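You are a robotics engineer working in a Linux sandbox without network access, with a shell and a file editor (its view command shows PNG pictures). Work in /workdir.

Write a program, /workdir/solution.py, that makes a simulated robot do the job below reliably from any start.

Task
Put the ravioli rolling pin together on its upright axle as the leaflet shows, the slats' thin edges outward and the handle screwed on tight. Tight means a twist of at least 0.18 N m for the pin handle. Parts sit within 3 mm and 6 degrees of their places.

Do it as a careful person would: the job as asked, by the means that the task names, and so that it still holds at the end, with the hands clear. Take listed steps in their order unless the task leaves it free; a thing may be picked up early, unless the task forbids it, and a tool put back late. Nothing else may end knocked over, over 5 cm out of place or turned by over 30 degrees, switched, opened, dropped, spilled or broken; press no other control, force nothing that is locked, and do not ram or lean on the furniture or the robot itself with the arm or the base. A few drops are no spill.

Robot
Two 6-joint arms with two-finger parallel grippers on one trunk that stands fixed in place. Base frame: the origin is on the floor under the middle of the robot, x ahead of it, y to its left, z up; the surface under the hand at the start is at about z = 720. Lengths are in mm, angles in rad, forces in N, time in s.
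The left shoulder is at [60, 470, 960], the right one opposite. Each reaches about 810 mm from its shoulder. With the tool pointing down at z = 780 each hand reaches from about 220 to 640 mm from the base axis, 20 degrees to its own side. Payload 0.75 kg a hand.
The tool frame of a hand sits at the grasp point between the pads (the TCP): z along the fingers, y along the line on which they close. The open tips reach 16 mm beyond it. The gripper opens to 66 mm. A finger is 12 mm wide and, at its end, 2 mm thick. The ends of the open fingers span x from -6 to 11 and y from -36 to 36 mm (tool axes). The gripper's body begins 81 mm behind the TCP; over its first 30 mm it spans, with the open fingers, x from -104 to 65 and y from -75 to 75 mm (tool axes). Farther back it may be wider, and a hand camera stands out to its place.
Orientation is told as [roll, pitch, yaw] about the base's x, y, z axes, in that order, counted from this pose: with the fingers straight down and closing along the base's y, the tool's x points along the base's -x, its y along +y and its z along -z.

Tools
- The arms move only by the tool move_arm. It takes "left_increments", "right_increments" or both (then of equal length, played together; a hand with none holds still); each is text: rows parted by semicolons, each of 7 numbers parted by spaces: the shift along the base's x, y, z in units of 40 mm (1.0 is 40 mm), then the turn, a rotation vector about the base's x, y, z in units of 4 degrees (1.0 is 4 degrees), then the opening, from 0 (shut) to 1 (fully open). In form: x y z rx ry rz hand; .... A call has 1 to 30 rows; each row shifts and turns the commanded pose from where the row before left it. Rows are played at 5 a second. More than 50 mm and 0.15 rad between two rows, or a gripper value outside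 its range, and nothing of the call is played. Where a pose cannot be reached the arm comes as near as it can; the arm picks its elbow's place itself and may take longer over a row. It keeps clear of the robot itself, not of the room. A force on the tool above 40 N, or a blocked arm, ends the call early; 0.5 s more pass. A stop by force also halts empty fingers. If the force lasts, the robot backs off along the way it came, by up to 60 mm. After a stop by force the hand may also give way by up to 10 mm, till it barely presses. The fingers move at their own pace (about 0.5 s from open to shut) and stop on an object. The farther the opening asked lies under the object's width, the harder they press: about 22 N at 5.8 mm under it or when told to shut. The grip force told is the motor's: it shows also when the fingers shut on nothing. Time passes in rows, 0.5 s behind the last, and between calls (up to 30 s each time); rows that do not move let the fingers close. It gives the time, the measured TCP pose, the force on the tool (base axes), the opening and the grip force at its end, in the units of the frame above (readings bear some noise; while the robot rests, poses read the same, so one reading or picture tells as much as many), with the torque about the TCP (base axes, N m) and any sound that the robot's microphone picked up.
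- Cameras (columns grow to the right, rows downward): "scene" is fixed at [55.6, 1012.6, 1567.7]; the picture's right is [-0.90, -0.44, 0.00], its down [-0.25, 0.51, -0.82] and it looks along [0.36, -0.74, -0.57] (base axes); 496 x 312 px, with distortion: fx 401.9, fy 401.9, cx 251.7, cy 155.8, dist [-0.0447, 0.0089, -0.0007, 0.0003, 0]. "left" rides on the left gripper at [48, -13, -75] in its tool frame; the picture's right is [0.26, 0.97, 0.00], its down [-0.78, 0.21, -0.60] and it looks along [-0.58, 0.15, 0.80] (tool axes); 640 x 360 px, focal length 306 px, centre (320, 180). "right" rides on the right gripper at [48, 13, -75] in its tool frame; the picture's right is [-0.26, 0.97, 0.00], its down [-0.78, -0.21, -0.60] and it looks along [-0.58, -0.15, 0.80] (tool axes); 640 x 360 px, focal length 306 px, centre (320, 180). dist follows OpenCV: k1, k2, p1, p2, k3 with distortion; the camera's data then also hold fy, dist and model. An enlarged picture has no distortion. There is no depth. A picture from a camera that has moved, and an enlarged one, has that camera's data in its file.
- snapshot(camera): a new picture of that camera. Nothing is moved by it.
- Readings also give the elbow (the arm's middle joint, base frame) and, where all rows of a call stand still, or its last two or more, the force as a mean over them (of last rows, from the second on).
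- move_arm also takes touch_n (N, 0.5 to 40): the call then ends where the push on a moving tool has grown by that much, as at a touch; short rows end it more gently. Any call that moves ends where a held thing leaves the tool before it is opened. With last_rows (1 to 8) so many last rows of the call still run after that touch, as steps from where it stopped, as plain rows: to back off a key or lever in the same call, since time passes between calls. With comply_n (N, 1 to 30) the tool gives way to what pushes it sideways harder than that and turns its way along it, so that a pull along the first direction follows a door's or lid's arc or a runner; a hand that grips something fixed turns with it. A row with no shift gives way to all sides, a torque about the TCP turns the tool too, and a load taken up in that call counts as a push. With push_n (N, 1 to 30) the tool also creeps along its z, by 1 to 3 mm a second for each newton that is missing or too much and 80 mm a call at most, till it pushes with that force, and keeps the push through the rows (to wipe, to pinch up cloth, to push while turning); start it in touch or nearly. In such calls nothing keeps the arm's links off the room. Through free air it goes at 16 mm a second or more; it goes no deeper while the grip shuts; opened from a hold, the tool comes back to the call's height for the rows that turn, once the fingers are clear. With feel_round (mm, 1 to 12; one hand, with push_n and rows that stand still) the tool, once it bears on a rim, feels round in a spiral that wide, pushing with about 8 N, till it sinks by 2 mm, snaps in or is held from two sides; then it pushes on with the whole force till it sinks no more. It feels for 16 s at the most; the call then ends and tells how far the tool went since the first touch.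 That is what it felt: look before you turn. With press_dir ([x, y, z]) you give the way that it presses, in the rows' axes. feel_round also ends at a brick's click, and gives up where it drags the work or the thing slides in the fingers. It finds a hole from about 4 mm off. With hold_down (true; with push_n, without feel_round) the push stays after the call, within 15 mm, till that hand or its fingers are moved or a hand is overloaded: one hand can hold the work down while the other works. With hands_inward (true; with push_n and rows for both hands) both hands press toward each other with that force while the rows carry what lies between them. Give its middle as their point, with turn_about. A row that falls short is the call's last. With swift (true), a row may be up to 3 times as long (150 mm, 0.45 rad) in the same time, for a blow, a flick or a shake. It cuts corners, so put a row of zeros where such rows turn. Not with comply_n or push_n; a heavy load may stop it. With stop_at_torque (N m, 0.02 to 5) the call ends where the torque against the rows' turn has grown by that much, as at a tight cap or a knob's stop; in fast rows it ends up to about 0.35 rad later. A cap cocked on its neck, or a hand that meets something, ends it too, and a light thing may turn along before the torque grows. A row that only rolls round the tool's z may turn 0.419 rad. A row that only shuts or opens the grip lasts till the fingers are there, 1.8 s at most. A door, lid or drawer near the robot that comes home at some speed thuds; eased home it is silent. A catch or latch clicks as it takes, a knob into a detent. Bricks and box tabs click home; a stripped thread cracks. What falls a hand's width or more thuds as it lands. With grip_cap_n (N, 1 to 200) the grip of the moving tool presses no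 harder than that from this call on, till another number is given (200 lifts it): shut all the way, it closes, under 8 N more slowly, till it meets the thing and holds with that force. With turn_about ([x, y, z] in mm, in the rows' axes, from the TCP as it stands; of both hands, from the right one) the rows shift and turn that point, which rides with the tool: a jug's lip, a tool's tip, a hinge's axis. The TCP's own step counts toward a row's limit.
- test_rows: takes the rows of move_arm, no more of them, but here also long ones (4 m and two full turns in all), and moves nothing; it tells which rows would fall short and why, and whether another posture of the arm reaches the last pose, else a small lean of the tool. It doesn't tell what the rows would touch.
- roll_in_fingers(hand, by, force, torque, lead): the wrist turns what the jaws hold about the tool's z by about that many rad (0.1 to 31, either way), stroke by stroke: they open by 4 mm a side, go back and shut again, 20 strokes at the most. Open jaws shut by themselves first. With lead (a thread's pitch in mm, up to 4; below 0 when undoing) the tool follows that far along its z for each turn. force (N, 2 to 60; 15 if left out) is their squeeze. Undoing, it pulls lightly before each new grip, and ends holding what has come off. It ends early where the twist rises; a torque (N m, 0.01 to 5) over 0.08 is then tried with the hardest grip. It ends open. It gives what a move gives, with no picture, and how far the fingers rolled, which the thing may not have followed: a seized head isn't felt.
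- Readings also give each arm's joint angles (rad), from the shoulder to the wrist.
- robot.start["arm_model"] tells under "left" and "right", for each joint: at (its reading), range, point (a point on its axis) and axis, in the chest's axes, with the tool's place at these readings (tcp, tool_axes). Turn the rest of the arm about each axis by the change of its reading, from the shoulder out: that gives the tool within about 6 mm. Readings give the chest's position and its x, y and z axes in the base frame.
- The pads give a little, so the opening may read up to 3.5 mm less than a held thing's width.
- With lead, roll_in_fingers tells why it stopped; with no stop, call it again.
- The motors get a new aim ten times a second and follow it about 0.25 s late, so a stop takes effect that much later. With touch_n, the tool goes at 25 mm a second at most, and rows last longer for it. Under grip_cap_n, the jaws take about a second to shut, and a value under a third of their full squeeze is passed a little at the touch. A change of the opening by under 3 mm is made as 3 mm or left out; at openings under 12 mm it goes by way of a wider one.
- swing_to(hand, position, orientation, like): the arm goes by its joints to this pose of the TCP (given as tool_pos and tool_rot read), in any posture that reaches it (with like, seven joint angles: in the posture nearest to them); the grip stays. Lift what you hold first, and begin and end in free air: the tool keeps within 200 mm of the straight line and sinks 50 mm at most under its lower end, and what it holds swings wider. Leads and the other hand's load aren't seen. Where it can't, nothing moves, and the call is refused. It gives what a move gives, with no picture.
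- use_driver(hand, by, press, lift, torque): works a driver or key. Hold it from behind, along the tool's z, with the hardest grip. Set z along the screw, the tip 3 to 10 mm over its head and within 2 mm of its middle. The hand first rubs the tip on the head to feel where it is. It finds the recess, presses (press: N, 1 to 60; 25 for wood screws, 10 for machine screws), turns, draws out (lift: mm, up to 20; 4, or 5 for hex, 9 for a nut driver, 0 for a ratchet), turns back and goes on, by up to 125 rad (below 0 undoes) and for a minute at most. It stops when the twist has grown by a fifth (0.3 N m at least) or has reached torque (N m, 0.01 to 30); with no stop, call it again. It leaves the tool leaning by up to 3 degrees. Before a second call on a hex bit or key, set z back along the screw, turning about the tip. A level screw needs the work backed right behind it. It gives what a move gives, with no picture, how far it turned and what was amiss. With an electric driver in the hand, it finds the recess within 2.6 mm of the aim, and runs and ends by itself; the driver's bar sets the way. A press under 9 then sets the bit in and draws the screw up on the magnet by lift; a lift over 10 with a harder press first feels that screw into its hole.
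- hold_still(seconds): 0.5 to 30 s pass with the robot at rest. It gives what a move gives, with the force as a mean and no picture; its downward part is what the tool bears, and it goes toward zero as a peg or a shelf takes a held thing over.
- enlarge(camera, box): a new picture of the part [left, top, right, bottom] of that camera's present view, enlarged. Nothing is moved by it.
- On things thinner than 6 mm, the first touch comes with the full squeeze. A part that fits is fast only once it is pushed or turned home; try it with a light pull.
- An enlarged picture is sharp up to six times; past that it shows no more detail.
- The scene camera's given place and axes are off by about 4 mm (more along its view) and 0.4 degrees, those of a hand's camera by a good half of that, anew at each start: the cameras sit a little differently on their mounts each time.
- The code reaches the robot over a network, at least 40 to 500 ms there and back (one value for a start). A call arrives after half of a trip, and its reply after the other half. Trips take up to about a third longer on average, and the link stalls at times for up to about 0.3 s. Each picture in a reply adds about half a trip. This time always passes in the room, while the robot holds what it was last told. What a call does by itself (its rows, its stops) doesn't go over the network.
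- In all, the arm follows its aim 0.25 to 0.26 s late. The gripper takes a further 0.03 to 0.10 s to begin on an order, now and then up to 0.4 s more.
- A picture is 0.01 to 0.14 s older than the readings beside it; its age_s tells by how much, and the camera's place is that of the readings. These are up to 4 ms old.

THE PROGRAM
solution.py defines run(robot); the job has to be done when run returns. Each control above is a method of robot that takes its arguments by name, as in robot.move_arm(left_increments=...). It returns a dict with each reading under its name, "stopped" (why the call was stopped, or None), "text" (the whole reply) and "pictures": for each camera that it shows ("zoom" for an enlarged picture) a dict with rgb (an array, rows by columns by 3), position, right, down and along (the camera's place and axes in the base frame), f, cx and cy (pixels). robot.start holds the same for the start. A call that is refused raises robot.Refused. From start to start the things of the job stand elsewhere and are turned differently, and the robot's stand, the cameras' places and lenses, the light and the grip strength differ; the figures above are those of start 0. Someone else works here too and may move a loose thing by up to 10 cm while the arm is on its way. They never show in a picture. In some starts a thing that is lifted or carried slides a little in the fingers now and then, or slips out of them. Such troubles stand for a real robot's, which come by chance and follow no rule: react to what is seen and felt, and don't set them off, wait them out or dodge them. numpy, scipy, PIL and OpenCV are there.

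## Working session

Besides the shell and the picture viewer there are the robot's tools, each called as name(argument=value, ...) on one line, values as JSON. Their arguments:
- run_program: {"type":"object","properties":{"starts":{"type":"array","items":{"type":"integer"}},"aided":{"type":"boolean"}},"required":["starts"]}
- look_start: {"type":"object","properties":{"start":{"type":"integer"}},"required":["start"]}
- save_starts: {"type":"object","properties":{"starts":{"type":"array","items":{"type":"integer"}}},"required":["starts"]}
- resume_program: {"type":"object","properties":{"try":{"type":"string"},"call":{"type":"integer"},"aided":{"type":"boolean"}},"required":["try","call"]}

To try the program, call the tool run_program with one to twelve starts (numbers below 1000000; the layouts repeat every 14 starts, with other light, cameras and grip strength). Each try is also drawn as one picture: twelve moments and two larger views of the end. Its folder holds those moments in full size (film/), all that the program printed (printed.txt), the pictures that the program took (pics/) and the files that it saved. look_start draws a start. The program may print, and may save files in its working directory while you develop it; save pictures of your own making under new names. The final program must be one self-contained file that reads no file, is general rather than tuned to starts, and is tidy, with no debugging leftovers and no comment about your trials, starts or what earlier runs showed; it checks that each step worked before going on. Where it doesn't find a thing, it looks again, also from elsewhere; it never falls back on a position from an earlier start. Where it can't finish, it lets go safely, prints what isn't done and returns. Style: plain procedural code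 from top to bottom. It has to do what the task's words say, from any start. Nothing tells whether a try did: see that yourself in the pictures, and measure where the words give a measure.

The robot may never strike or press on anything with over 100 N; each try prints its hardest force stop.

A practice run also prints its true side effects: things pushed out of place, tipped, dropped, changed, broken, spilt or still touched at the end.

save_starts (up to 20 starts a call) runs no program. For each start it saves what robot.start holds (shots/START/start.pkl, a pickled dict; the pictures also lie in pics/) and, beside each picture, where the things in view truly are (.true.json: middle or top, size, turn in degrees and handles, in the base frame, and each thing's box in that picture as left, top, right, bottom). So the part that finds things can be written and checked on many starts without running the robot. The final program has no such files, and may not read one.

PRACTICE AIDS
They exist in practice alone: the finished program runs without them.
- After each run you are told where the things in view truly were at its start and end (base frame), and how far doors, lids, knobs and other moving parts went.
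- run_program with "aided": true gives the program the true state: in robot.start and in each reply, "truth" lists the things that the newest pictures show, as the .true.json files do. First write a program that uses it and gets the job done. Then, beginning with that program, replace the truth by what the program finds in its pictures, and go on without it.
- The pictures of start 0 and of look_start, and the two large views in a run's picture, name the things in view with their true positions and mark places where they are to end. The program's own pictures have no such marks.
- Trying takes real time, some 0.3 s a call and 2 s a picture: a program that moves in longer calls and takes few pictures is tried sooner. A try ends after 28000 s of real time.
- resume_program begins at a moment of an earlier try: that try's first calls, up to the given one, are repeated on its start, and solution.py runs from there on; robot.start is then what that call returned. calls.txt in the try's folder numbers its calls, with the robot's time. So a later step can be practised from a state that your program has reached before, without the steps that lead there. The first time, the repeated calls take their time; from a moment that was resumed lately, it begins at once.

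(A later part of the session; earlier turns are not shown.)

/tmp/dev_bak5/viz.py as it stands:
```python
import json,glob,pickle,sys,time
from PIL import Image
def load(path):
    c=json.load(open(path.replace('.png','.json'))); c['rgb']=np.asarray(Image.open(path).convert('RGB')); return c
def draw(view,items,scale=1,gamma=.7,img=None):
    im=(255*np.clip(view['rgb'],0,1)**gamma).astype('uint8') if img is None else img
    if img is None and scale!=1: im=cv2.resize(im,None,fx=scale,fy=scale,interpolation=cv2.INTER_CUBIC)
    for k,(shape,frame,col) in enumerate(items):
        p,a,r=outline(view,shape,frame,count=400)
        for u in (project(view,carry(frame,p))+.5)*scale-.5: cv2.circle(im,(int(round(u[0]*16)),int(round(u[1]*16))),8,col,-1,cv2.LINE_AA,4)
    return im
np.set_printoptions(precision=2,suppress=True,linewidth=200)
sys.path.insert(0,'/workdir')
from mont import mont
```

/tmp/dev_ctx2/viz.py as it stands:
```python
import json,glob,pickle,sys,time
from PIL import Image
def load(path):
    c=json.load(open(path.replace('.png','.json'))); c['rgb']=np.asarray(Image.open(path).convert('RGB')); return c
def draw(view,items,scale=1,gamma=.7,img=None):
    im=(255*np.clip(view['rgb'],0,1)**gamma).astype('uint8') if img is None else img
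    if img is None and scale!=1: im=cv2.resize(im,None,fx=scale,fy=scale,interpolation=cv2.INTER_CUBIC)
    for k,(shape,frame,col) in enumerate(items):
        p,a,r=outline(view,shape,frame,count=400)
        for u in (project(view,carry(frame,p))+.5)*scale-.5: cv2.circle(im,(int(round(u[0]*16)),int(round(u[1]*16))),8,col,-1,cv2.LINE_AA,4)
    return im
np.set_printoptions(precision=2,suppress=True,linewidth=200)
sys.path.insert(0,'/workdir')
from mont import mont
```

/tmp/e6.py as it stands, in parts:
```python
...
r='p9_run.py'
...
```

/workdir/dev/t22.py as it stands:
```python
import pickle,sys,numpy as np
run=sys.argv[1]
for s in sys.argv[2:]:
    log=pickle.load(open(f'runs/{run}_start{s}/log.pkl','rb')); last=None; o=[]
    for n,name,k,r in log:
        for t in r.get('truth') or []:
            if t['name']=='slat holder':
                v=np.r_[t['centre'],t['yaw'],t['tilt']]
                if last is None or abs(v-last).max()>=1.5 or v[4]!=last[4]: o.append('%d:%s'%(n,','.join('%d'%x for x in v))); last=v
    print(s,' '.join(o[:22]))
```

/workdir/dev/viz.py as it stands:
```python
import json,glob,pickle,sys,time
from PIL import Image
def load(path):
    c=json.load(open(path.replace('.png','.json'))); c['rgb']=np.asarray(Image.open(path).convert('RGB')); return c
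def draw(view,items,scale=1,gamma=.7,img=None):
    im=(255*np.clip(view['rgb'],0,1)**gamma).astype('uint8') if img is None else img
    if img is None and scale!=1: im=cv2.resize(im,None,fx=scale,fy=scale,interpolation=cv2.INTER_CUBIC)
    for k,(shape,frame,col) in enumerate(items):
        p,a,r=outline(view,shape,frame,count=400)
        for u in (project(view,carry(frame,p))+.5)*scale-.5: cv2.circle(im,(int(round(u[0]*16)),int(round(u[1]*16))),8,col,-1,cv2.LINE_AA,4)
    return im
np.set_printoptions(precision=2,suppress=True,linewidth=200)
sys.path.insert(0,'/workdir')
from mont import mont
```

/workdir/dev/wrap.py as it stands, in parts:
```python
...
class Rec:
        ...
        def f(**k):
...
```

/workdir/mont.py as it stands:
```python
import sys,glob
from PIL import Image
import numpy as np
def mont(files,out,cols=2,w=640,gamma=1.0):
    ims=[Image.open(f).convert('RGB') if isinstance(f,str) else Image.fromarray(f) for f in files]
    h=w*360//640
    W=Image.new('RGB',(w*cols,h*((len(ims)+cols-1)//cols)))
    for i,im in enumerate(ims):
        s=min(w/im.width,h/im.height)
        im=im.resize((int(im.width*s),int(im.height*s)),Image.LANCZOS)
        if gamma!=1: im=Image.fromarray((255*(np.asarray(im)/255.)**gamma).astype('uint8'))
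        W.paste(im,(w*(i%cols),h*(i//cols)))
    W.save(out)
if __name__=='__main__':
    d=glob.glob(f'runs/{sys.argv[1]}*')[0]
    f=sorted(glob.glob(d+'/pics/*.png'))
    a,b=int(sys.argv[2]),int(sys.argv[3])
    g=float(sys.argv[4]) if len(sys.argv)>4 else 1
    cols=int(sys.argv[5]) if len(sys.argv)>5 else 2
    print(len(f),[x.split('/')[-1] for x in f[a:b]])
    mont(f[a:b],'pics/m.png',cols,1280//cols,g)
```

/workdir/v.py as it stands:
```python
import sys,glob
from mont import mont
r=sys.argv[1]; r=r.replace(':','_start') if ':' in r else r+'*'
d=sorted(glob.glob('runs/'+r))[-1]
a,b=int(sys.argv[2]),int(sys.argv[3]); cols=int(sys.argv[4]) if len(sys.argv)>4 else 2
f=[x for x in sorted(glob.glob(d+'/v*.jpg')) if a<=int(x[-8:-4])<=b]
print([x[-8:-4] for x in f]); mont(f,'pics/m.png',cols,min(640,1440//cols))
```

```bash
cd /workdir && export OMP_NUM_THREADS=1 && cat > dev/t31.py <<'E'
import pickle,sys,re,numpy as np,glob
run=sys.argv[1]
for s in sys.argv[2:]:
    d='/workdir/runs/%s_start%s/'%(run,s); log={l[0]:l for l in pickle.load(open(d+'log.pkl','rb'))}
    L=[l for l in open(d+'say.txt') if '] stroke' in l]; prev=None; tot=0; out=[]
    for l in L:
        n=int(re.match(r'\[(\d+)',l).group(1)); r=log[n][3]; T=r.get('truth') or []
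        h=[t for t in T if t['name']=='pin handle']; p=[t for t in T if t['name']=='notched disc']
        if not h or not p: out.append('?'); continue
        p=max(p,key=lambda t:t['centre'][2]); rel=h[0]['yaw']-p['yaw']
        dd=0 if prev is None else (rel-prev+180)%360-180; prev=rel; tot+=dd
        w=l.split('] stroke')[1].split()
        out.append('%.0f(%s,%s g%s f%.0f z%.1f)'%(dd,w[2],w[3],w[1][:4],r['left_grasp_force'],h[0]['centre'][2]))
    print(s,'total %.0f'%tot,' '.join(out[:3]),'...',' '.join(out[22:]))
E
python3 dev/t31.py 028 14 15 17 19 20 21 22 25 26 27
```

```text
14 total -2224 0(0.15,-0.06 g52.2 f0 z1023.0) 0(0.23,-0.02 g52.2 f0 z1023.0) -91(0.24,0.04 g24.1 f29 z1023.0) ... -89(0.28,-0.12 g24.4 f29 z1017.0) -92(0.19,-0.03 g24.4 f29 z1016.0) -90(0.30,-0.06 g24.4 f29 z1016.0) -90(0.43,-0.20 g24.4 f29 z1016.0) -54(0.44,-0.25 g24.4 f29 z1016.0) 0(0.40,-0.29 g24.4 f28 z1016.0) 1(0.39,-0.26 g24.4 f29 z1016.0)
15 total -2219 0(0.23,-0.01 g52.2 f0 z1023.0) 0(0.18,-0.04 g52.2 f0 z1023.0) -90(0.20,-0.09 g24.2 f33 z1023.0) ... -89(0.22,-0.12 g24.2 f33 z1017.0) -91(0.22,-0.10 g24.5 f33 z1016.0) -89(0.22,0.01 g24.3 f34 z1016.0) -90(0.27,-0.24 g24.5 f33 z1016.0) -58(0.55,-0.36 g24.2 f33 z1016.0) 0(0.48,-0.36 g24.2 f33 z1016.0) 0(0.48,-0.38 g24.2 f33 z1016.0) 0(0.44,-0.30 g24.2 f32 z1016.0)
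17 total -2211 0(0.19,-0.10 g52.1 f0 z1023.0) 1(0.18,-0.07 g52.1 f0 z1023.0) -90(0.28,-0.13 g24.2 f33 z1023.0) ... -90(0.33,-0.16 g24.2 f33 z1017.0) -90(0.28,-0.08 g24.5 f33 z1016.0) -90(0.26,-0.08 g24.2 f33 z1016.0) -90(0.39,-0.14 g24.5 f33 z1016.0) -49(0.50,-0.36 g24.4 f33 z1016.0) -1(0.53,-0.36 g24.4 f33 z1016.0) 0(0.50,-0.37 g24.4 f33 z1016.0) 0(0.55,-0.35 g24.4 f33 z1016.0)
19 total -2219 0(0.17,-0.01 g52.4 f0 z1023.0) 0(0.15,0.01 g52.4 f0 z1023.0) -89(0.16,-0.02 g24.3 f27 z1023.0) ... -91(0.15,-0.06 g24.7 f27 z1017.0) -90(0.16,-0.07 g24.3 f27 z1016.0) -91(0.22,-0.06 g24.7 f27 z1016.0) -88(0.26,-0.19 g24.3 f27 z1016.0) -48(0.49,-0.35 g24.5 f27 z1016.0) -2(0.45,-0.37 g24.5 f26 z1016.0) 0(0.46,-0.36 g24.3 f27 z1016.0)
20 total -2230 0(0.17,-0.00 g52.2 f0 z1023.0) 0(0.16,-0.03 g52.2 f0 z1023.0) -90(0.16,-0.06 g24.1 f33 z1023.0) ... -92(0.08,-0.08 g24.5 f33 z1017.0) -89(0.14,-0.10 g24.5 f33 z1016.0) -92(0.11,-0.05 g24.5 f33 z1016.0) -88(0.30,-0.25 g24.5 f33 z1016.0) -51(0.23,-0.22 g24.5 f33 z1016.0) 0(0.22,-0.16 g24.5 f33 z1016.0) 0(0.29,-0.25 g24.1 f33 z1016.0) -1(0.25,-0.28 g24.1 f33 z1016.0) 0(0.20,-0.19 g24.1 f33 z1016.0) -1(0.18,-0.18 g24.1 f32 z1016.0) 0(0.15,-0.14 g24.5 f32 z1016.0) 1(0.31,-0.23 g24.5 f33 z1016.0) -1(0.16,-0.15 g24.5 f34 z1016.0) 0(0.32,-0.21 g24.5 f33 z1016.0) 0(0.15,-0.09 g24.5 f33 z1016.0) 0(0.15,0.03 g52.2 f0 z1016.0) 0(0.16,-0.02 g52.2 f0 z1016.0) 0(0.17,-0.19 g24.5 f34 z1016.0) 0(0.22,-0.12 g24.5 f34 z1016.0) -1(0.20,-0.14 g24.5 f33 z1016.0) 0(0.19,-0.13 g24.5 f32 z1016.0) 0(0.37,-0.32 g24.5 f33 z1016.0) 0(0.36,-0.32 g24.5 f33 z1016.0) 0(0.43,-0.33 g24.5 f33 z1016.0) 0(0.39,-0.30 g24.5 f33 z1016.0)
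21 total -2216 0(0.07,-0.04 g52.0 f0 z1023.0) 0(0.13,-0.03 g52.0 f0 z1023.0) -88(0.23,-0.10 g24.4 f31 z1023.0) ... -89(0.20,-0.07 g24.4 f31 z1017.0) -90(0.19,-0.10 g24.8 f31 z1017.0) -89(0.23,-0.14 g24.0 f31 z1016.0) -90(0.25,-0.14 g24.8 f31 z1016.0) -57(0.55,-0.39 g24.4 f31 z1016.0) -7(0.40,-0.22 g24.0 f31 z1016.0) 0(0.38,-0.25 g24.0 f31 z1016.0)
22 total -2210 0(0.24,-0.00 g52.4 f0 z1023.0) 0(0.19,0.01 g52.4 f0 z1023.0) -90(0.24,-0.14 g24.4 f24 z1023.0) ... -91(0.24,-0.14 g24.8 f24 z1017.0) -91(0.24,-0.10 g24.4 f24 z1016.0) -90(0.26,-0.10 g24.8 f24 z1016.0) -89(0.42,-0.23 g24.4 f24 z1016.0) -38(0.47,-0.34 g24.8 f24 z1016.0) -1(0.40,-0.27 g24.8 f24 z1016.0) 0(0.42,-0.31 g24.8 f24 z1016.0)
25 total -2199 0(0.12,-0.03 g52.4 f0 z1023.0) 0(0.14,0.04 g52.4 f0 z1023.0) -88(0.17,-0.09 g24.5 f21 z1023.0) ... -89(0.16,-0.10 g24.5 f21 z1017.0) -91(0.12,-0.08 g24.7 f21 z1016.0) -89(0.15,-0.12 g24.5 f21 z1016.0) -90(0.23,-0.18 g24.7 f21 z1016.0) -42(0.27,-0.16 g24.5 f21 z1016.0) -2(0.28,-0.21 g24.7 f21 z1016.0) 0(0.29,-0.14 g24.7 f21 z1016.0) 0(0.25,-0.26 g24.7 f20 z1016.0) 0(0.25,-0.21 g24.7 f21 z1016.0)
26 total -2199 0(0.18,-0.03 g52.3 f0 z1024.0) 0(0.17,0.01 g52.3 f0 z1024.0) -90(0.20,-0.11 g24.3 f24 z1024.0) ... -90(0.25,-0.15 g24.3 f24 z1018.0) -91(0.24,-0.14 g24.7 f24 z1018.0) -91(0.27,-0.10 g24.3 f24 z1018.0) -89(0.36,-0.26 g24.7 f24 z1018.0) -39(0.41,-0.29 g24.4 f24 z1018.0) 0(0.50,-0.33 g24.3 f24 z1018.0) 0(0.40,-0.29 g24.4 f24 z1018.0)
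27 total -2222 0(0.17,0.02 g52.2 f0 z1023.0) 0(0.21,-0.01 g52.2 f0 z1023.0) -91(0.09,0.04 g24.1 f33 z1023.0) ... -90(0.29,-0.15 g24.1 f32 z1017.0) -90(0.20,-0.08 g24.4 f33 z1016.0) -89(0.20,-0.10 g24.1 f33 z1016.0) -89(0.27,-0.13 g24.4 f33 z1016.0) -60(0.49,-0.38 g24.1 f33 z1016.0) 0(0.52,-0.39 g24.1 f33 z1016.0) -1(0.47,-0.32 g24.1 f32 z1016.0)
```

```bash
cd /workdir && export OMP_NUM_THREADS=1; awk -F'[][ ]' '$2>=245 && $2<=285' runs/028_start23/say.txt | grep -v settle | cut -c1-170; for s in 14 15 17 19 20 21 22 23 24 25 26 27; do echo -n "$s burden: "; grep burden runs/028_start$s/say.txt | awk '{printf "%s ",$4}'; echo -n " dips: "; grep "dip 248" runs/028_start$s/say.txt | awk '{printf "%d ",$6}';  echo -n " pass: "; grep "] pass" runs/028_start$s/say.txt | awk '{printf "%d",$5}'; echo -n " pressed: "; grep "pressed" runs/028_start$s/say.txt | awk '{printf "%s ",$4}'; echo; done; python3 dev/t22.py 028 14 15 17 19 20 21 22 23 24 25 26 27 | cut -c1-250
```

```text
[246 326s]   obs l disc loose True share 0.94 254 [-0.4  0.1  0.6] [-0.   0.1 -0. ]
[248 328s]   obs l disc loose True share 0.92 248 [-0.1  0.1  0.3] [0.  0.1 0. ]
[260 344s] gap disc 56.60 32.40
[262 347s]   obs l disc held True share 0.94 247 [-0.   0.1  0.5] [-0.1  0.1 -0.3]
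[262 347s] seat 0.00 None
[262 347s] TROUBLE the disc lies wrong in the fingers
[265 350s]   obs l disc held True share 0.93 247 [ 0.  -0.   0.1] [-0.1  0.1 -0. ]
[265 350s] seat 0.00 None
[265 350s] TROUBLE the disc lies wrong in the fingers
[268 353s]   obs l disc held True share 0.94 246 [ 0. -0.  0.] [-0.1  0.1  0. ]
[270 354s]   obs l disc held True share 0.93 246 [-0.  -0.   0.1] [ 0. -0.  0.]
[271 354s]   obs l disc held True share 0.95 246 [ 0.  -0.   0.1] [-0. -0.  0.]
[273 358s] touch 1.54
[277 363s] direct disc 2.47 [335.   14.5 724. ]
14 burden: 5.06 4.91 4.72 5.12  dips: 236 246 237 236 242  pass: 00000000 pressed: 1.22 3.32 1.85 3.37 
15 burden: 5.11 5.17 6.37 6.02  dips: 236 246 236 238 236  pass: 00000000 pressed: 2.08 2.28 1.67 1.91 
17 burden: 6.84 5.24 5.92 6.02  dips: 233 236 238 238  pass: 00000000 pressed: 2.42 2.44 2.27 2.79 
19 burden: 5.98 5.60 6.00 5.57  dips: 239 246 233 235 237  pass: 00000000 pressed: 2.19 2.94 1.79 1.78 
20 burden: 5.70 5.81 6.44 6.38  dips: 247 236 234 236 239  pass: 000123400000 pressed: 1.93 1.77 2.65 3.54 
21 burden: 5.64 5.70 5.26 4.81  dips: 235 236 246 235 246 238  pass: 000123456789101101230000 pressed: 3.36 1.31 6.22 4.54 1.25 
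22 burden: 6.28 6.55 6.08 5.89  dips: 236 242 233 243 235  pass: 000100000 pressed: 5.90 2.19 1.91 2.09 
23 burden: 5.47 4.58 5.87 4.12  dips: 236 236 246 237 246 247 246 247 249 247 232  pass: 00000000 pressed: 2.15 1.93 1.70 6.74 6.93 6.68 5.23 
24 burden: 5.73 6.82 5.55 5.87  dips: 236 246 237 237 247 247 247 246 246 248  pass: 000000 pressed: 2.23 2.90 1.78 
25 burden: 5.86 5.59 11.76 5.37 4.84  dips: 247 234 246 237 247 237 246 241  pass: 00000000 pressed: 2.02 2.03 1.97 2.98 
26 burden: 12.63 6.65 4.86 7.08 6.35  dips: 247 245 238 239 246 237 235  pass: 0001010000 pressed: 0.39 1.32 2.05 1.62 
27 burden: 5.56 6.09 3.93 5.26  dips: 242 238 235 246 237  pass: 00000000 pressed: 1.66 1.43 2.76 2.05 
14 1:505,180,747,-90,0 673:503,180,747,-90,0
15 1:512,167,747,-91,0 278:487,189,747,-82,0
17 1:563,182,747,-111,0 427:538,202,747,-101,0 450:534,204,747,-101,0
19 1:488,157,747,-100,0 394:464,181,747,-91,0 413:458,185,747,-94,0
20 1:485,144,747,-81,0 411:462,163,747,-72,0 610:460,164,747,-73,0 688:458,164,747,-73,0
21 1:571,268,747,-111,0 375:542,284,747,-103,0 395:540,285,747,-103,0
22 1:494,196,747,-90,0 491:469,209,747,-81,0 512:467,211,747,-81,0
23 1:527,166,747,-127,0 444:522,168,747,-121,0 551:491,186,747,-135,0
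24 1:508,201,747,-93,0 376:483,216,747,-83,0 397:479,222,747,-85,0 644:477,222,747,-86,0
25 1:505,230,747,-90,0 292:478,242,747,-80,0 598:474,249,796,-82,6 599:473,253,747,-86,0
26 1:527,182,747,-56,0 318:504,199,747,-48,0 485:490,216,790,-51,10 486:489,216,747,-52,0 487:490,216,748,-54,0 620:488,215,747,-53,0
27 1:600,183,747,-53,0
```

```bash
cd /workdir && export OMP_NUM_THREADS=1 && python3 dev/t22.py 027 1 2 3 4 5 6 7 8 9 10 11 12 | cut -c1-220; awk -F'[][ ]' '$2>=912 && $2<=1010' runs/028_start23/say.txt | grep -v settle | cut -c1-170 | tail -32; cat > /tmp/b.py <<'E'
import pickle,sys
log=pickle.load(open('/workdir/runs/%s/log.pkl'%sys.argv[1],'rb'))
for l in log:
    if int(sys.argv[2])<=l[0]<=int(sys.argv[3]):
        r=l[3]; print(l[0],l[1],r.get('left_tool_pos'),r.get('left_finger_gap'),[(t['centre'],t['yaw'],t['tilt']) for t in r.get('truth') or [] if t['name']==sys.argv[4] and t['centre'][2]>float(sys.argv[5])])
E

```

```text
1 1:512,167,747,-91,0 311:488,190,747,-81,0 615:486,190,747,-81,0
2 1:470,265,747,-105,0 728:468,266,747,-105,0
3 1:563,182,747,-111,0 412:538,201,747,-101,0 634:536,202,747,-101,0
4 1:536,196,747,-82,0 462:533,196,747,-80,0
5 1:488,157,747,-100,0 452:465,180,747,-90,0 546:461,185,747,-93,0
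6 1:485,144,747,-81,0 499:464,163,747,-72,0 523:460,171,788,-72,12 524:519,176,853,-69,10 525:494,94,977,-85,30 528:577,224,805,-79,56 529:632,284,797,-23,71 532:673,300,770,162,90
7 10:571,268,747,-111,0 403:544,263,747,-102,0 636:540,265,747,-103,0
8 1:494,196,747,-90,0 440:468,218,747,-81,0 540:466,219,747,-80,0
9 1:527,167,747,-127,0 422:522,167,747,-121,0 543:525,164,747,-118,0 703:523,164,747,-117,0
10 1:508,201,747,-93,0 440:476,198,747,-114,0 458:475,196,748,-115,0 476:474,194,747,-115,0
11 1:505,230,747,-90,0 273:480,242,747,-81,0 449:478,242,747,-81,0
12 1:527,182,747,-56,0 281:504,199,747,-47,0
[912 1203s] dip 248 239 247.68 [-2.   2.9 -8.6  0.1 -0.1 -0.2] [1.7, 1.2, 1.3]
[912 1203s] TROUBLE the slat won't go into its notch
[915 1205s]   obs l slat held True share 0.98 111 [-0.3  0.3 -0.4] [-0.   0.  -0.2]
[924 1218s]   obs l slat held True share 0.56 103 [ 0.  -0.  -0.3] [-0.3 -0.1  0. ]
[925 1218s]   obs l slat held True share 0.97 104 [ 1.3 -0.8 -0.1] [-0.8 -1.   0.1]
[927 1222s] touch 6.52
[1003 1300s] facing [[ 19. 200.]
[1004 1300s] facing [[ 12. 200.]
[1005 1300s] facing [[ 10. 200.]
[1006 1300s] facing [[  9. 200.]
[1009 1303s] facing [[ 12.   0.]
[1010 1303s] facing [[ 22. 200.]
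```

```bash
cd /workdir && export OMP_NUM_THREADS=1 && awk -F'[][ ]' '$2>=1010' runs/028_start23/say.txt | grep -v settle | cut -c1-170 | head -60; python3 /tmp/b.py 028_start23 1080 1100 'long slat' 800 | cut -c1-330
```

```text
[1010 1303s] facing [[ 22. 200.]
[1011 1303s] facing [[  9. 300.]
[1012 1303s] facing [[  1. 300.]
[1012 1303s] direct slat 2.72 [347.1  31.8 723.4]
[1021 1314s]   obs l slat loose True share 0.97 274 [ 0.3 -1.2  0.7] [-0.2  0.  -0.2]
[1025 1319s]   obs l slat loose True share 0.99 297 [ 1.1 -0.3  1. ] [-0.   0.1 -0.1]
[1037 1335s] gap slat 12.50 32.90
[1038 1338s] seat 1.87 [0.5 0.6 0.9 1.4 1.2 1.7]
[1045 1346s]   obs r slat held True share 0.97 286 [ 2.5  3.2 -2.9] [-0.4 -0.3 11.1]
[1045 1346s]   obs r axle fixed False share 0.24 55 [-2.5  5.  -6.9] [0.5 0.4 0. ]
[1049 1352s]   obs r slat held True share 0.92 386 [-1.3  1.7 -0.7] [-0.   0.3  3.4]
[1049 1352s]   obs r disc placed True share 0.70 136 [ 1.1  1.6 -1.4] [0.2 0.3 0.1]
[1055 1359s]   obs r slat held True share 1.00 215 [0.5 3.  5.7] [ 0.   0.1 -0.2]
[1055 1359s]   obs r disc placed True share 0.81 155 [-1.7 -0.1  3. ] [-0.3  0.2 -0.3]
[1055 1359s] lowest 128.44
[1059 1366s] dip 248 239 232.02 [-0.   0.1  6.8 -0.7 -0.9  0.7] [9.9, -5.7, 0.7]
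[1060 1369s] pass 200 0 184 183.11 [ 1.1  1.3  0.7  0.2 -0.1  0.1] [1.6, -1.0, 3.5]
[1061 1372s] pass 152 0 135 132.70 [-0.5  0.1  2.1  0.  -0.1  0. ] [-0.1, 0.3, 3.7]
[1066 1380s] pressed 6.74 [-7.3, 4.6, 8.3]
[1068 1384s] pressed 6.93 [0.8, 1.1, 9.6]
[1070 1388s] pressed 6.68 [0.8, 0.0, 9.5]
[1072 1393s] pressed 5.23 [-5.6, 4.9, 11.6]
[1075 1396s] dis[-3,2,-1] sle[-3,2,0] dis[-3,2,0] sle[-3,2,0] dis[-3,2,-1] sle[-2,2,0] dis[-3,2,-2] sla[-1,3,0] sla[-21,-22,0] sla[-3,2,0] sla[-3,1,0] col[-3,3,0] han[-3,
[1075 1396s] MARK part10
[1085 1412s]   obs l disc placed False share 0.50 165 [0.7 0.1 0.8] [ 0.1  0.2 -0.1]
[1096 1428s] gap stud 6.40 33.20
[1103 1440s] gap stud 6.40 33.50
[1108 1448s]   obs l disc placed True share 0.89 147 [ 0.6  1.3 -0.7] [-0.1 -0.5 -2.8]
[1124 1468s] gap stud 6.40 33.30
[1131 1480s] gap stud 6.40 32.80
[1136 1486s]   obs l disc placed True share 0.78 145 [-0.3 -0.5  0.1] [-0.2 -0.2 -5.8]
[1142 1492s]   obs l disc placed False share 0.53 221 [-0.5  2.7  3.9] [ 0.1 -0.4  0.4]
[1142 1492s]   obs l slat placed False share 0.42 274 [ 2.3 -2.3  1. ] [-0.   0.1  0.2]
[1165 1512s] direct slat 0.00 [ 735.9 -354.3  723.6]
[1165 1512s] TROUBLE no hand can reach the slat
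[1165 1512s] direct slat 0.00 [ 735.9 -354.3  723.6]
[1165 1512s] TROUBLE no hand can reach the slat
[1165 1512s] direct slat 0.00 [ 735.9 -354.3  723.6]
[1165 1512s] TROUBLE no hand can reach the slat
[1165 1512s] direct slat 0.00 [ 735.9 -354.3  723.6]
[1165 1512s] TROUBLE no hand can reach the slat
[1165 1512s] direct slat 0.00 [ 735.9 -354.3  723.6]
[1165 1512s] TROUBLE no hand can reach the slat
[1165 1512s] direct slat 0.00 [ 735.9 -354.3  723.6]
[1165 1512s] TROUBLE no hand can reach the slat
[1165 1512s] direct slat 0.00 [ 735.9 -354.3  723.6]
[1165 1512s] TROUBLE no hand can reach the slat
[1165 1512s] direct slat 0.00 [ 735.9 -354.3  723.6]
[1165 1512s] TROUBLE no hand can reach the slat
[1165 1512s] direct slat 0.00 [ 735.9 -354.3  723.6]
[1165 1512s] TROUBLE no hand can reach the slat
[1168 1518s] cpu 116.38
1080 swing_to [479.4, 139.0, 912.5] 0.0 [([537.0, -2.0, 892.0], -83.0, 0), ([557.0, 23.0, 892.0], 7.0, 0), ([532.0, 42.0, 892.0], 97.0, 0), ([513.0, 17.0, 892.0], -173.0, 180)]
1081 swing_to [522.0, 170.6, 946.4] 0.0 [([537.0, -2.0, 892.0], -83.0, 0), ([557.0, 23.0, 892.0], 7.0, 0), ([532.0, 42.0, 892.0], 97.0, 0), ([513.0, 17.0, 892.0], -173.0, 180)]
1082 swing_to [523.3, 132.7, 993.9] 0.0 [([537.0, -2.0, 892.0], -83.0, 0), ([557.0, 23.0, 892.0], 7.0, 0), ([532.0, 42.0, 892.0], 97.0, 0), ([513.0, 17.0, 892.0], -173.0, 180)]
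1083 swing_to [469.7, 72.9, 1000.5] 0.0 [([537.0, -2.0, 892.0], -83.0, 0), ([557.0, 23.0, 892.0], 7.0, 0), ([532.0, 42.0, 892.0], 97.0, 0), ([513.0, 17.0, 892.0], -173.0, 180)]
1084 move_arm [469.5, 72.6, 1000.5] 40.0 [([537.0, -2.0, 892.0], -83.0, 0), ([557.0, 23.0, 892.0], 7.0, 0), ([532.0, 42.0, 892.0], 97.0, 0), ([513.0, 17.0, 892.0], -173.0, 180)]
1085 snapshot None None [([537.0, -2.0, 892.0], -83.0, 0), ([557.0, 23.0, 892.0], 7.0, 0), ([532.0, 42.0, 892.0], 97.0, 0), ([513.0, 17.0, 892.0], -173.0, 180)]
1086 move_arm [499.8, 57.6, 987.4] 40.0 [([537.0, -2.0, 892.0], -83.0, 0), ([557.0, 23.0, 892.0], 7.0, 0), ([532.0, 42.0, 892.0], 97.0, 0), ([513.0, 17.0, 892.0], -173.0, 180)]
1087 move_arm [498.8, 54.4, 990.6] 40.0 [([537.0, -2.0, 892.0], -83.0, 0), ([557.0, 23.0, 892.0], 7.0, 0), ([532.0, 42.0, 892.0], 97.0, 0), ([513.0, 17.0, 892.0], -173.0, 180)]
1088 move_arm [499.1, 54.6, 991.0] 40.0 [([537.0, -2.0, 892.0], -83.0, 0), ([557.0, 23.0, 892.0], 7.0, 0), ([532.0, 42.0, 892.0], 97.0, 0), ([513.0, 17.0, 892.0], -173.0, 180)]
1089 move_arm [500.0, 55.4, 990.4] 40.0 [([537.0, -2.0, 892.0], -83.0, 0), ([557.0, 23.0, 892.0], 7.0, 0), ([532.0, 42.0, 892.0], 97.0, 0), ([513.0, 17.0, 892.0], -173.0, 180)]
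1090 snapshot None None [([537.0, -2.0, 892.0], -83.0, 0), ([557.0, 23.0, 892.0], 7.0, 0), ([532.0, 42.0, 892.0], 97.0, 0), ([513.0, 17.0, 892.0], -173.0, 180)]
1091 move_arm [524.5, 34.5, 979.8] 40.0 [([537.0, -2.0, 892.0], -83.0, 0), ([557.0, 23.0, 892.0], 7.0, 0), ([532.0, 42.0, 892.0], 97.0, 0), ([513.0, 17.0, 892.0], -173.0, 180)]
1092 move_arm [523.5, 33.9, 984.2] 40.0 [([537.0, -2.0, 892.0], -83.0, 0), ([557.0, 23.0, 892.0], 7.0, 0), ([532.0, 42.0, 892.0], 97.0, 0), ([513.0, 17.0, 892.0], -173.0, 180)]
1093 move_arm [523.5, 33.7, 984.3] 40.0 [([537.0, -2.0, 892.0], -83.0, 0), ([557.0, 23.0, 892.0], 7.0, 0), ([532.0, 42.0, 892.0], 97.0, 0), ([513.0, 17.0, 892.0], -173.0, 180)]
1094 move_arm [523.9, 34.2, 984.2] 40.0 [([537.0, -2.0, 892.0], -83.0, 0), ([557.0, 23.0, 892.0], 7.0, 0), ([532.0, 42.0, 892.0], 97.0, 0), ([513.0, 17.0, 892.0], -173.0, 180)]
1095 move_arm [524.6, 35.2, 983.9] 6.4 [([539.0, -1.0, 892.0], -82.0, 0), ([558.0, 24.0, 892.0], 8.0, 0), ([533.0, 43.0, 892.0], 97.0, 1), ([514.0, 18.0, 892.0], -172.0, 180)]
1096 move_arm [524.6, 35.1, 983.9] 6.4 [([539.0, -1.0, 892.0], -82.0, 0), ([558.0, 24.0, 892.0], 8.0, 0), ([533.0, 43.0, 892.0], 97.0, 1), ([514.0, 18.0, 892.0], -172.0, 180)]
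1097 move_arm [522.1, 20.1, 982.7] 6.4 [([554.0, 8.0, 892.0], -34.0, 0), ([548.0, 39.0, 892.0], 56.0, 0), ([517.0, 33.0, 892.0], 146.0, 0), ([523.0, 2.0, 892.0], -124.0, 180)]
1098 move_arm [522.0, 20.1, 982.4] 39.5 [([553.0, 7.0, 892.0], -34.0, 0), ([548.0, 38.0, 892.0], 56.0, 0), ([517.0, 32.0, 892.0], 146.0, 0), ([523.0, 1.0, 892.0], -124.0, 180)]
1099 move_arm [525.9, 35.6, 983.2] 39.5 [([553.0, 7.0, 892.0], -34.0, 0), ([548.0, 38.0, 892.0], 56.0, 0), ([517.0, 32.0, 892.0], 146.0, 0), ([523.0, 1.0, 892.0], -124.0, 180)]
1100 move_arm [523.7, 34.8, 980.0] 39.5 [([553.0, 7.0, 892.0], -34.0, 0), ([548.0, 38.0, 892.0], 56.0, 0), ([517.0, 32.0, 892.0], 146.0, 0), ([523.0, 1.0, 892.0], -124.0, 180)]
```

```bash
cd /workdir && export OMP_NUM_THREADS=1 && cat > /tmp/a.py <<'E'
exec(open('/workdir/dev/lib.py').read())
import os
fs=sorted(glob.glob('/workdir/runs/028_start23/v*.pkl')); prev=None
for f in fs:
    n=int(f[-8:-4])
    if n<900: continue
    st=pickle.load(open(f,'rb')); L=[t['frame'][:3,3].round().tolist() for t in st['THINGS'] if t['kind']=='slat' and t['state']=='loose']
    if L!=prev and any(l[0]>700 for l in L): print(n,L,last); break
    prev=L; last=n
E
python3 /tmp/a.py
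```

```text
(no output)
```

```bash
cd /workdir && python3 v.py 028:23 1140 1168 3
```

```text
['1140', '1142', '1144', '1146', '1149', '1151', '1153', '1155', '1157', '1159', '1161', '1163', '1165']
```

View /workdir/pics/m.png

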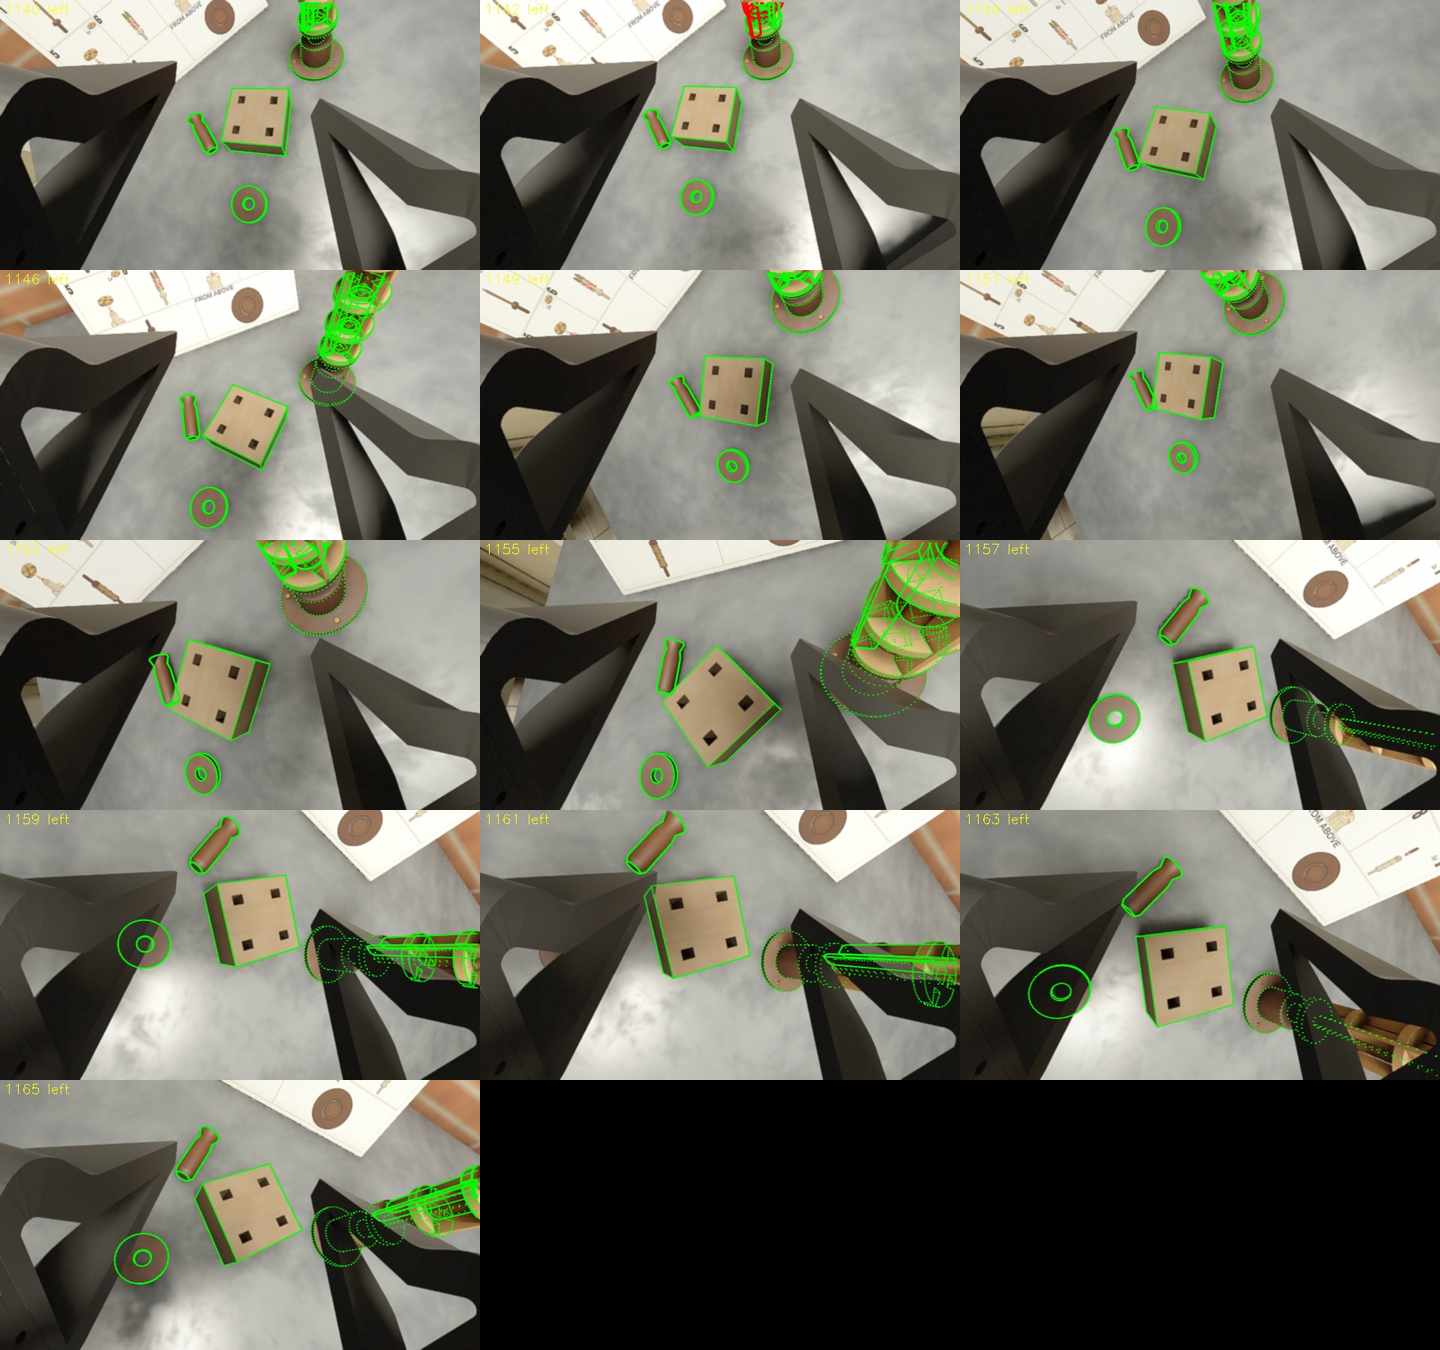

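```bash
cd /workdir && cat runs/028_start{14,15,17,19,20,21,22,23,25,26,27}/say.txt | grep -A1 "obs r slat held" | grep "obs r disc placed" | awk '{print $7, int($9*20)/20}' | sort | uniq -c; cat runs/028_start*/say.txt | grep -A1 "obs r handle held" | grep "obs r collar placed" | awk '{print $7, int($9*20)/20}' | sort | uniq -c; cat dev/ed.py; sed -n 1,108p dev/p4_arm.py
```

```text
      3 True 0.65
     11 True 0.7
     45 True 0.75
     44 True 0.8
     43 True 0.85
     10 True 0.9
      1 True 0.45
      1 True 0.55
      2 True 0.6
      8 True 0.65
      8 True 0.7
      1 True 0.8
      2 True 0.9
def sub(path, old, new):
    path='/workdir/dev/'+path; s=open(path).read(); assert s.count(old)==1,(path,old,s.count(old)); open(path,'w').write(s.replace(old,new))
def cut(path, a, b, new):
    path='/workdir/dev/'+path; s=open(path).read(); i=s.index(a); j=s.index(b,i) if b else len(s); open(path,'w').write(s[:i]+new+s[j:])
# ---------------------------------------------------------------- the arms' geometry

HANDS = ("left", "right")
UPPER_ARM, FOREARM, WRIST = np.array([60.0, 0.0, 300.0]), 300.0, 199.6
TABLE = 720.0
OPEN = 66.0
ARMS = {}


def forward(hand, joints):
    """Tool poses, and elbows, for joint angles (... x 6)."""
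    q, mirror = np.moveaxis(np.asarray(joints, float), -1, 0), ARMS[hand]["mirror"]
    axes = turn(2, mirror * q[0]) @ turn(1, q[1])
    elbow = ARMS[hand]["shoulder"] + axes @ UPPER_ARM
    axes = axes @ turn(1, q[2])
    wrist = elbow + FOREARM * axes[..., 2]
    axes = axes @ turn(2, mirror * q[3]) @ turn(1, q[4]) @ turn(2, mirror * q[5])
    tools = np.zeros(axes.shape[:-2] + (4, 4))
    tools[..., :3, :3], tools[..., :3, 3], tools[..., 3, 3] = axes, wrist + WRIST * axes[..., 2], 1
    return tools, elbow


def postures(hand, tool):
    """Both sets of joint angles that give a tool pose, whatever the joints' limits; none out of reach."""
    mirror, upper = ARMS[hand]["mirror"], np.linalg.norm(UPPER_ARM)
    wrist = tool[:3, 3] - WRIST * tool[:3, 2] - ARMS[hand]["shoulder"]
    cosine = (wrist @ wrist - upper ** 2 - FOREARM ** 2) / (2 * upper * FOREARM)
    if abs(cosine) >= 1:
        return []
    bend, crank, waist = np.arccos(cosine), np.arctan2(UPPER_ARM[0], UPPER_ARM[2]), np.arctan2(wrist[1], wrist[0])
    raised = np.arctan2(np.hypot(*wrist[:2]), wrist[2]) - np.arctan2(FOREARM * np.sin(bend), upper + FOREARM * cosine)
    rest = (turn(2, waist) @ turn(1, raised + bend)).T @ tool[:3, :3]
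    return [np.array([mirror * waist, raised - crank, bend + crank,
                      mirror * np.arctan2(side * rest[1, 2], side * rest[0, 2]),
                      side * np.arccos(np.clip(rest[2, 2], -1, 1)),
                      mirror * np.arctan2(side * rest[2, 1], -side * rest[2, 0])]) for side in (1, -1)]


def nearest_posture(hand, tool, like):
    """The joint angles for a tool pose that follow on from like; None out of reach."""
    options = [like + (q - like + np.pi) % (2 * np.pi) - np.pi for q in postures(hand, tool)]
    return min(options, key=lambda q: abs(q - like).sum(), default=None)


def joint_room(hand, joints):
    """How far the joints are from their limits and from a stretched elbow."""
    limits = ARMS[hand]["limits"]
    return np.minimum(np.minimum(joints - limits[:, 0], limits[:, 1] - joints).min(axis=-1), joints[..., 2] - 0.35)


def joint_slopes(hand, joints):
    """The nudge of the tool for each joint's turn: 6 x 6."""
    tool = forward(hand, joints)[0]
    return np.array([offset(tool, other) for other in forward(hand, joints + 1e-5 * np.eye(6))[0]]).T / 1e-5


# ---------------------------------------------------------------- keeping clear of things

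# Balls (x, y, z, radius) in the tool's axes; a finger's y counts from its pad.
FINGER_BALLS = np.array([(-1, 1, 15, 1), (3.5, 1, 15, 1), (8, 1, 15, 1), (-2, 2, 10.5, 1.7), (8, 2, 10.5, 1.7),
                         (-3.3, 3.5, 4, 2.6), (8.4, 3.5, 4, 2.6), (-5, 5.8, -4, 4), (8, 5.8, -4, 4), (-7, 8.6, -14, 5.7),
                         (8.5, 8.6, -14, 5.7), (-9, 12, -26, 8), (8, 12, -26, 8), (-12, 16, -40, 11), (9, 16, -40, 11),
                         (-13, 20, -58, 13), (20, 20, -56, 13), (0, 20, -72, 14)])
BODY_BALLS = np.array([(x, y, -96, 17) for x in (-12, 12) for y in (-60, -36, -12, 12, 36, 60)]
                      + [(-83, y, -108, 26) for y in (-10, 10)] + [(-45, 0, -125, 18), (35, 0, -100, 14)]
                      + [(53, y, -82, 12) for y in (-14, 14)] + [(0, 0, z, 36) for z in (-130, -165, -200)], float)

# Upright rounded blocks (half x, half y, rounding, bottom, top) in a thing's own axes.
BLOCKS = {
    "disc": [(0, 0, 29, -4, 4)],
    "collar": [(0, 0, 29, -4, 4)],
    "sleeve": [(0, 0, 14, -20, 20)],
    "handle": [(0, 0, 15, -40, 40)],
    "slat": [(7, 5.5, 0, -76, 76)],
    "holder": [(50, 50, 0, 0, 55)],
    "axle": [(0, 0, 50, 0, 8), (0, 0, 29, 0, 96), (7, 7, 0, 0, 254), (0, 0, 4, 0, 270)],
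}


def block_distance(points, block):
    half_x, half_y, rounding, bottom, top = block
    aside = np.hypot(np.maximum(abs(points[..., 0]) - half_x, 0), np.maximum(abs(points[..., 1]) - half_y, 0)) - rounding
    beyond = np.maximum(bottom - points[..., 2], points[..., 2] - top)
    return np.where((aside > 0) & (beyond > 0), np.hypot(aside, beyond), np.maximum(aside, beyond))


def hand_balls(gap):
    fingers = FINGER_BALLS + [0, gap / 2, 0, 0]
    return np.vstack([fingers, fingers * [1, -1, 1, 1], BODY_BALLS])


def arm_balls(hand, joints, balls):
    """Centres (... x n x 3) and radii of the balls that ride on the tool and of the arm's links."""
    tools, elbow = forward(hand, joints)
    riding = balls[:, :3] @ np.swapaxes(tools[..., :3, :3], -1, -2) + tools[..., None, :3, 3]
    wrist = tools[..., :3, 3] - WRIST * tools[..., :3, 2]
    links = [wrist + share * (elbow - wrist) for share in np.linspace(0.12, 1, 7)]
    return np.concatenate([riding, np.stack(links, axis=-2)], axis=-2), np.r_[balls[:, 3], np.full(7, 38.0)]


def room_distance(points):
    """Distance to the table, the robot's platform and bases, and the leaning leaflet and wall."""
    x, y, z = np.moveaxis(points, -1, 0)
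    platform = np.hypot(np.maximum(x - 185, 0), np.maximum(z - 838, 0))
    bases = [block_distance(points - arm["shoulder"], (0, 0, 75, -130, 40)) for arm in ARMS.values()]
    leaflet = np.minimum(np.maximum(0.8 * (715 - x) + 0.6 * (z - TABLE), z - 1000), 900 - x)
    return np.minimum.reduce([z - TABLE, platform, leaflet, *bases])
```

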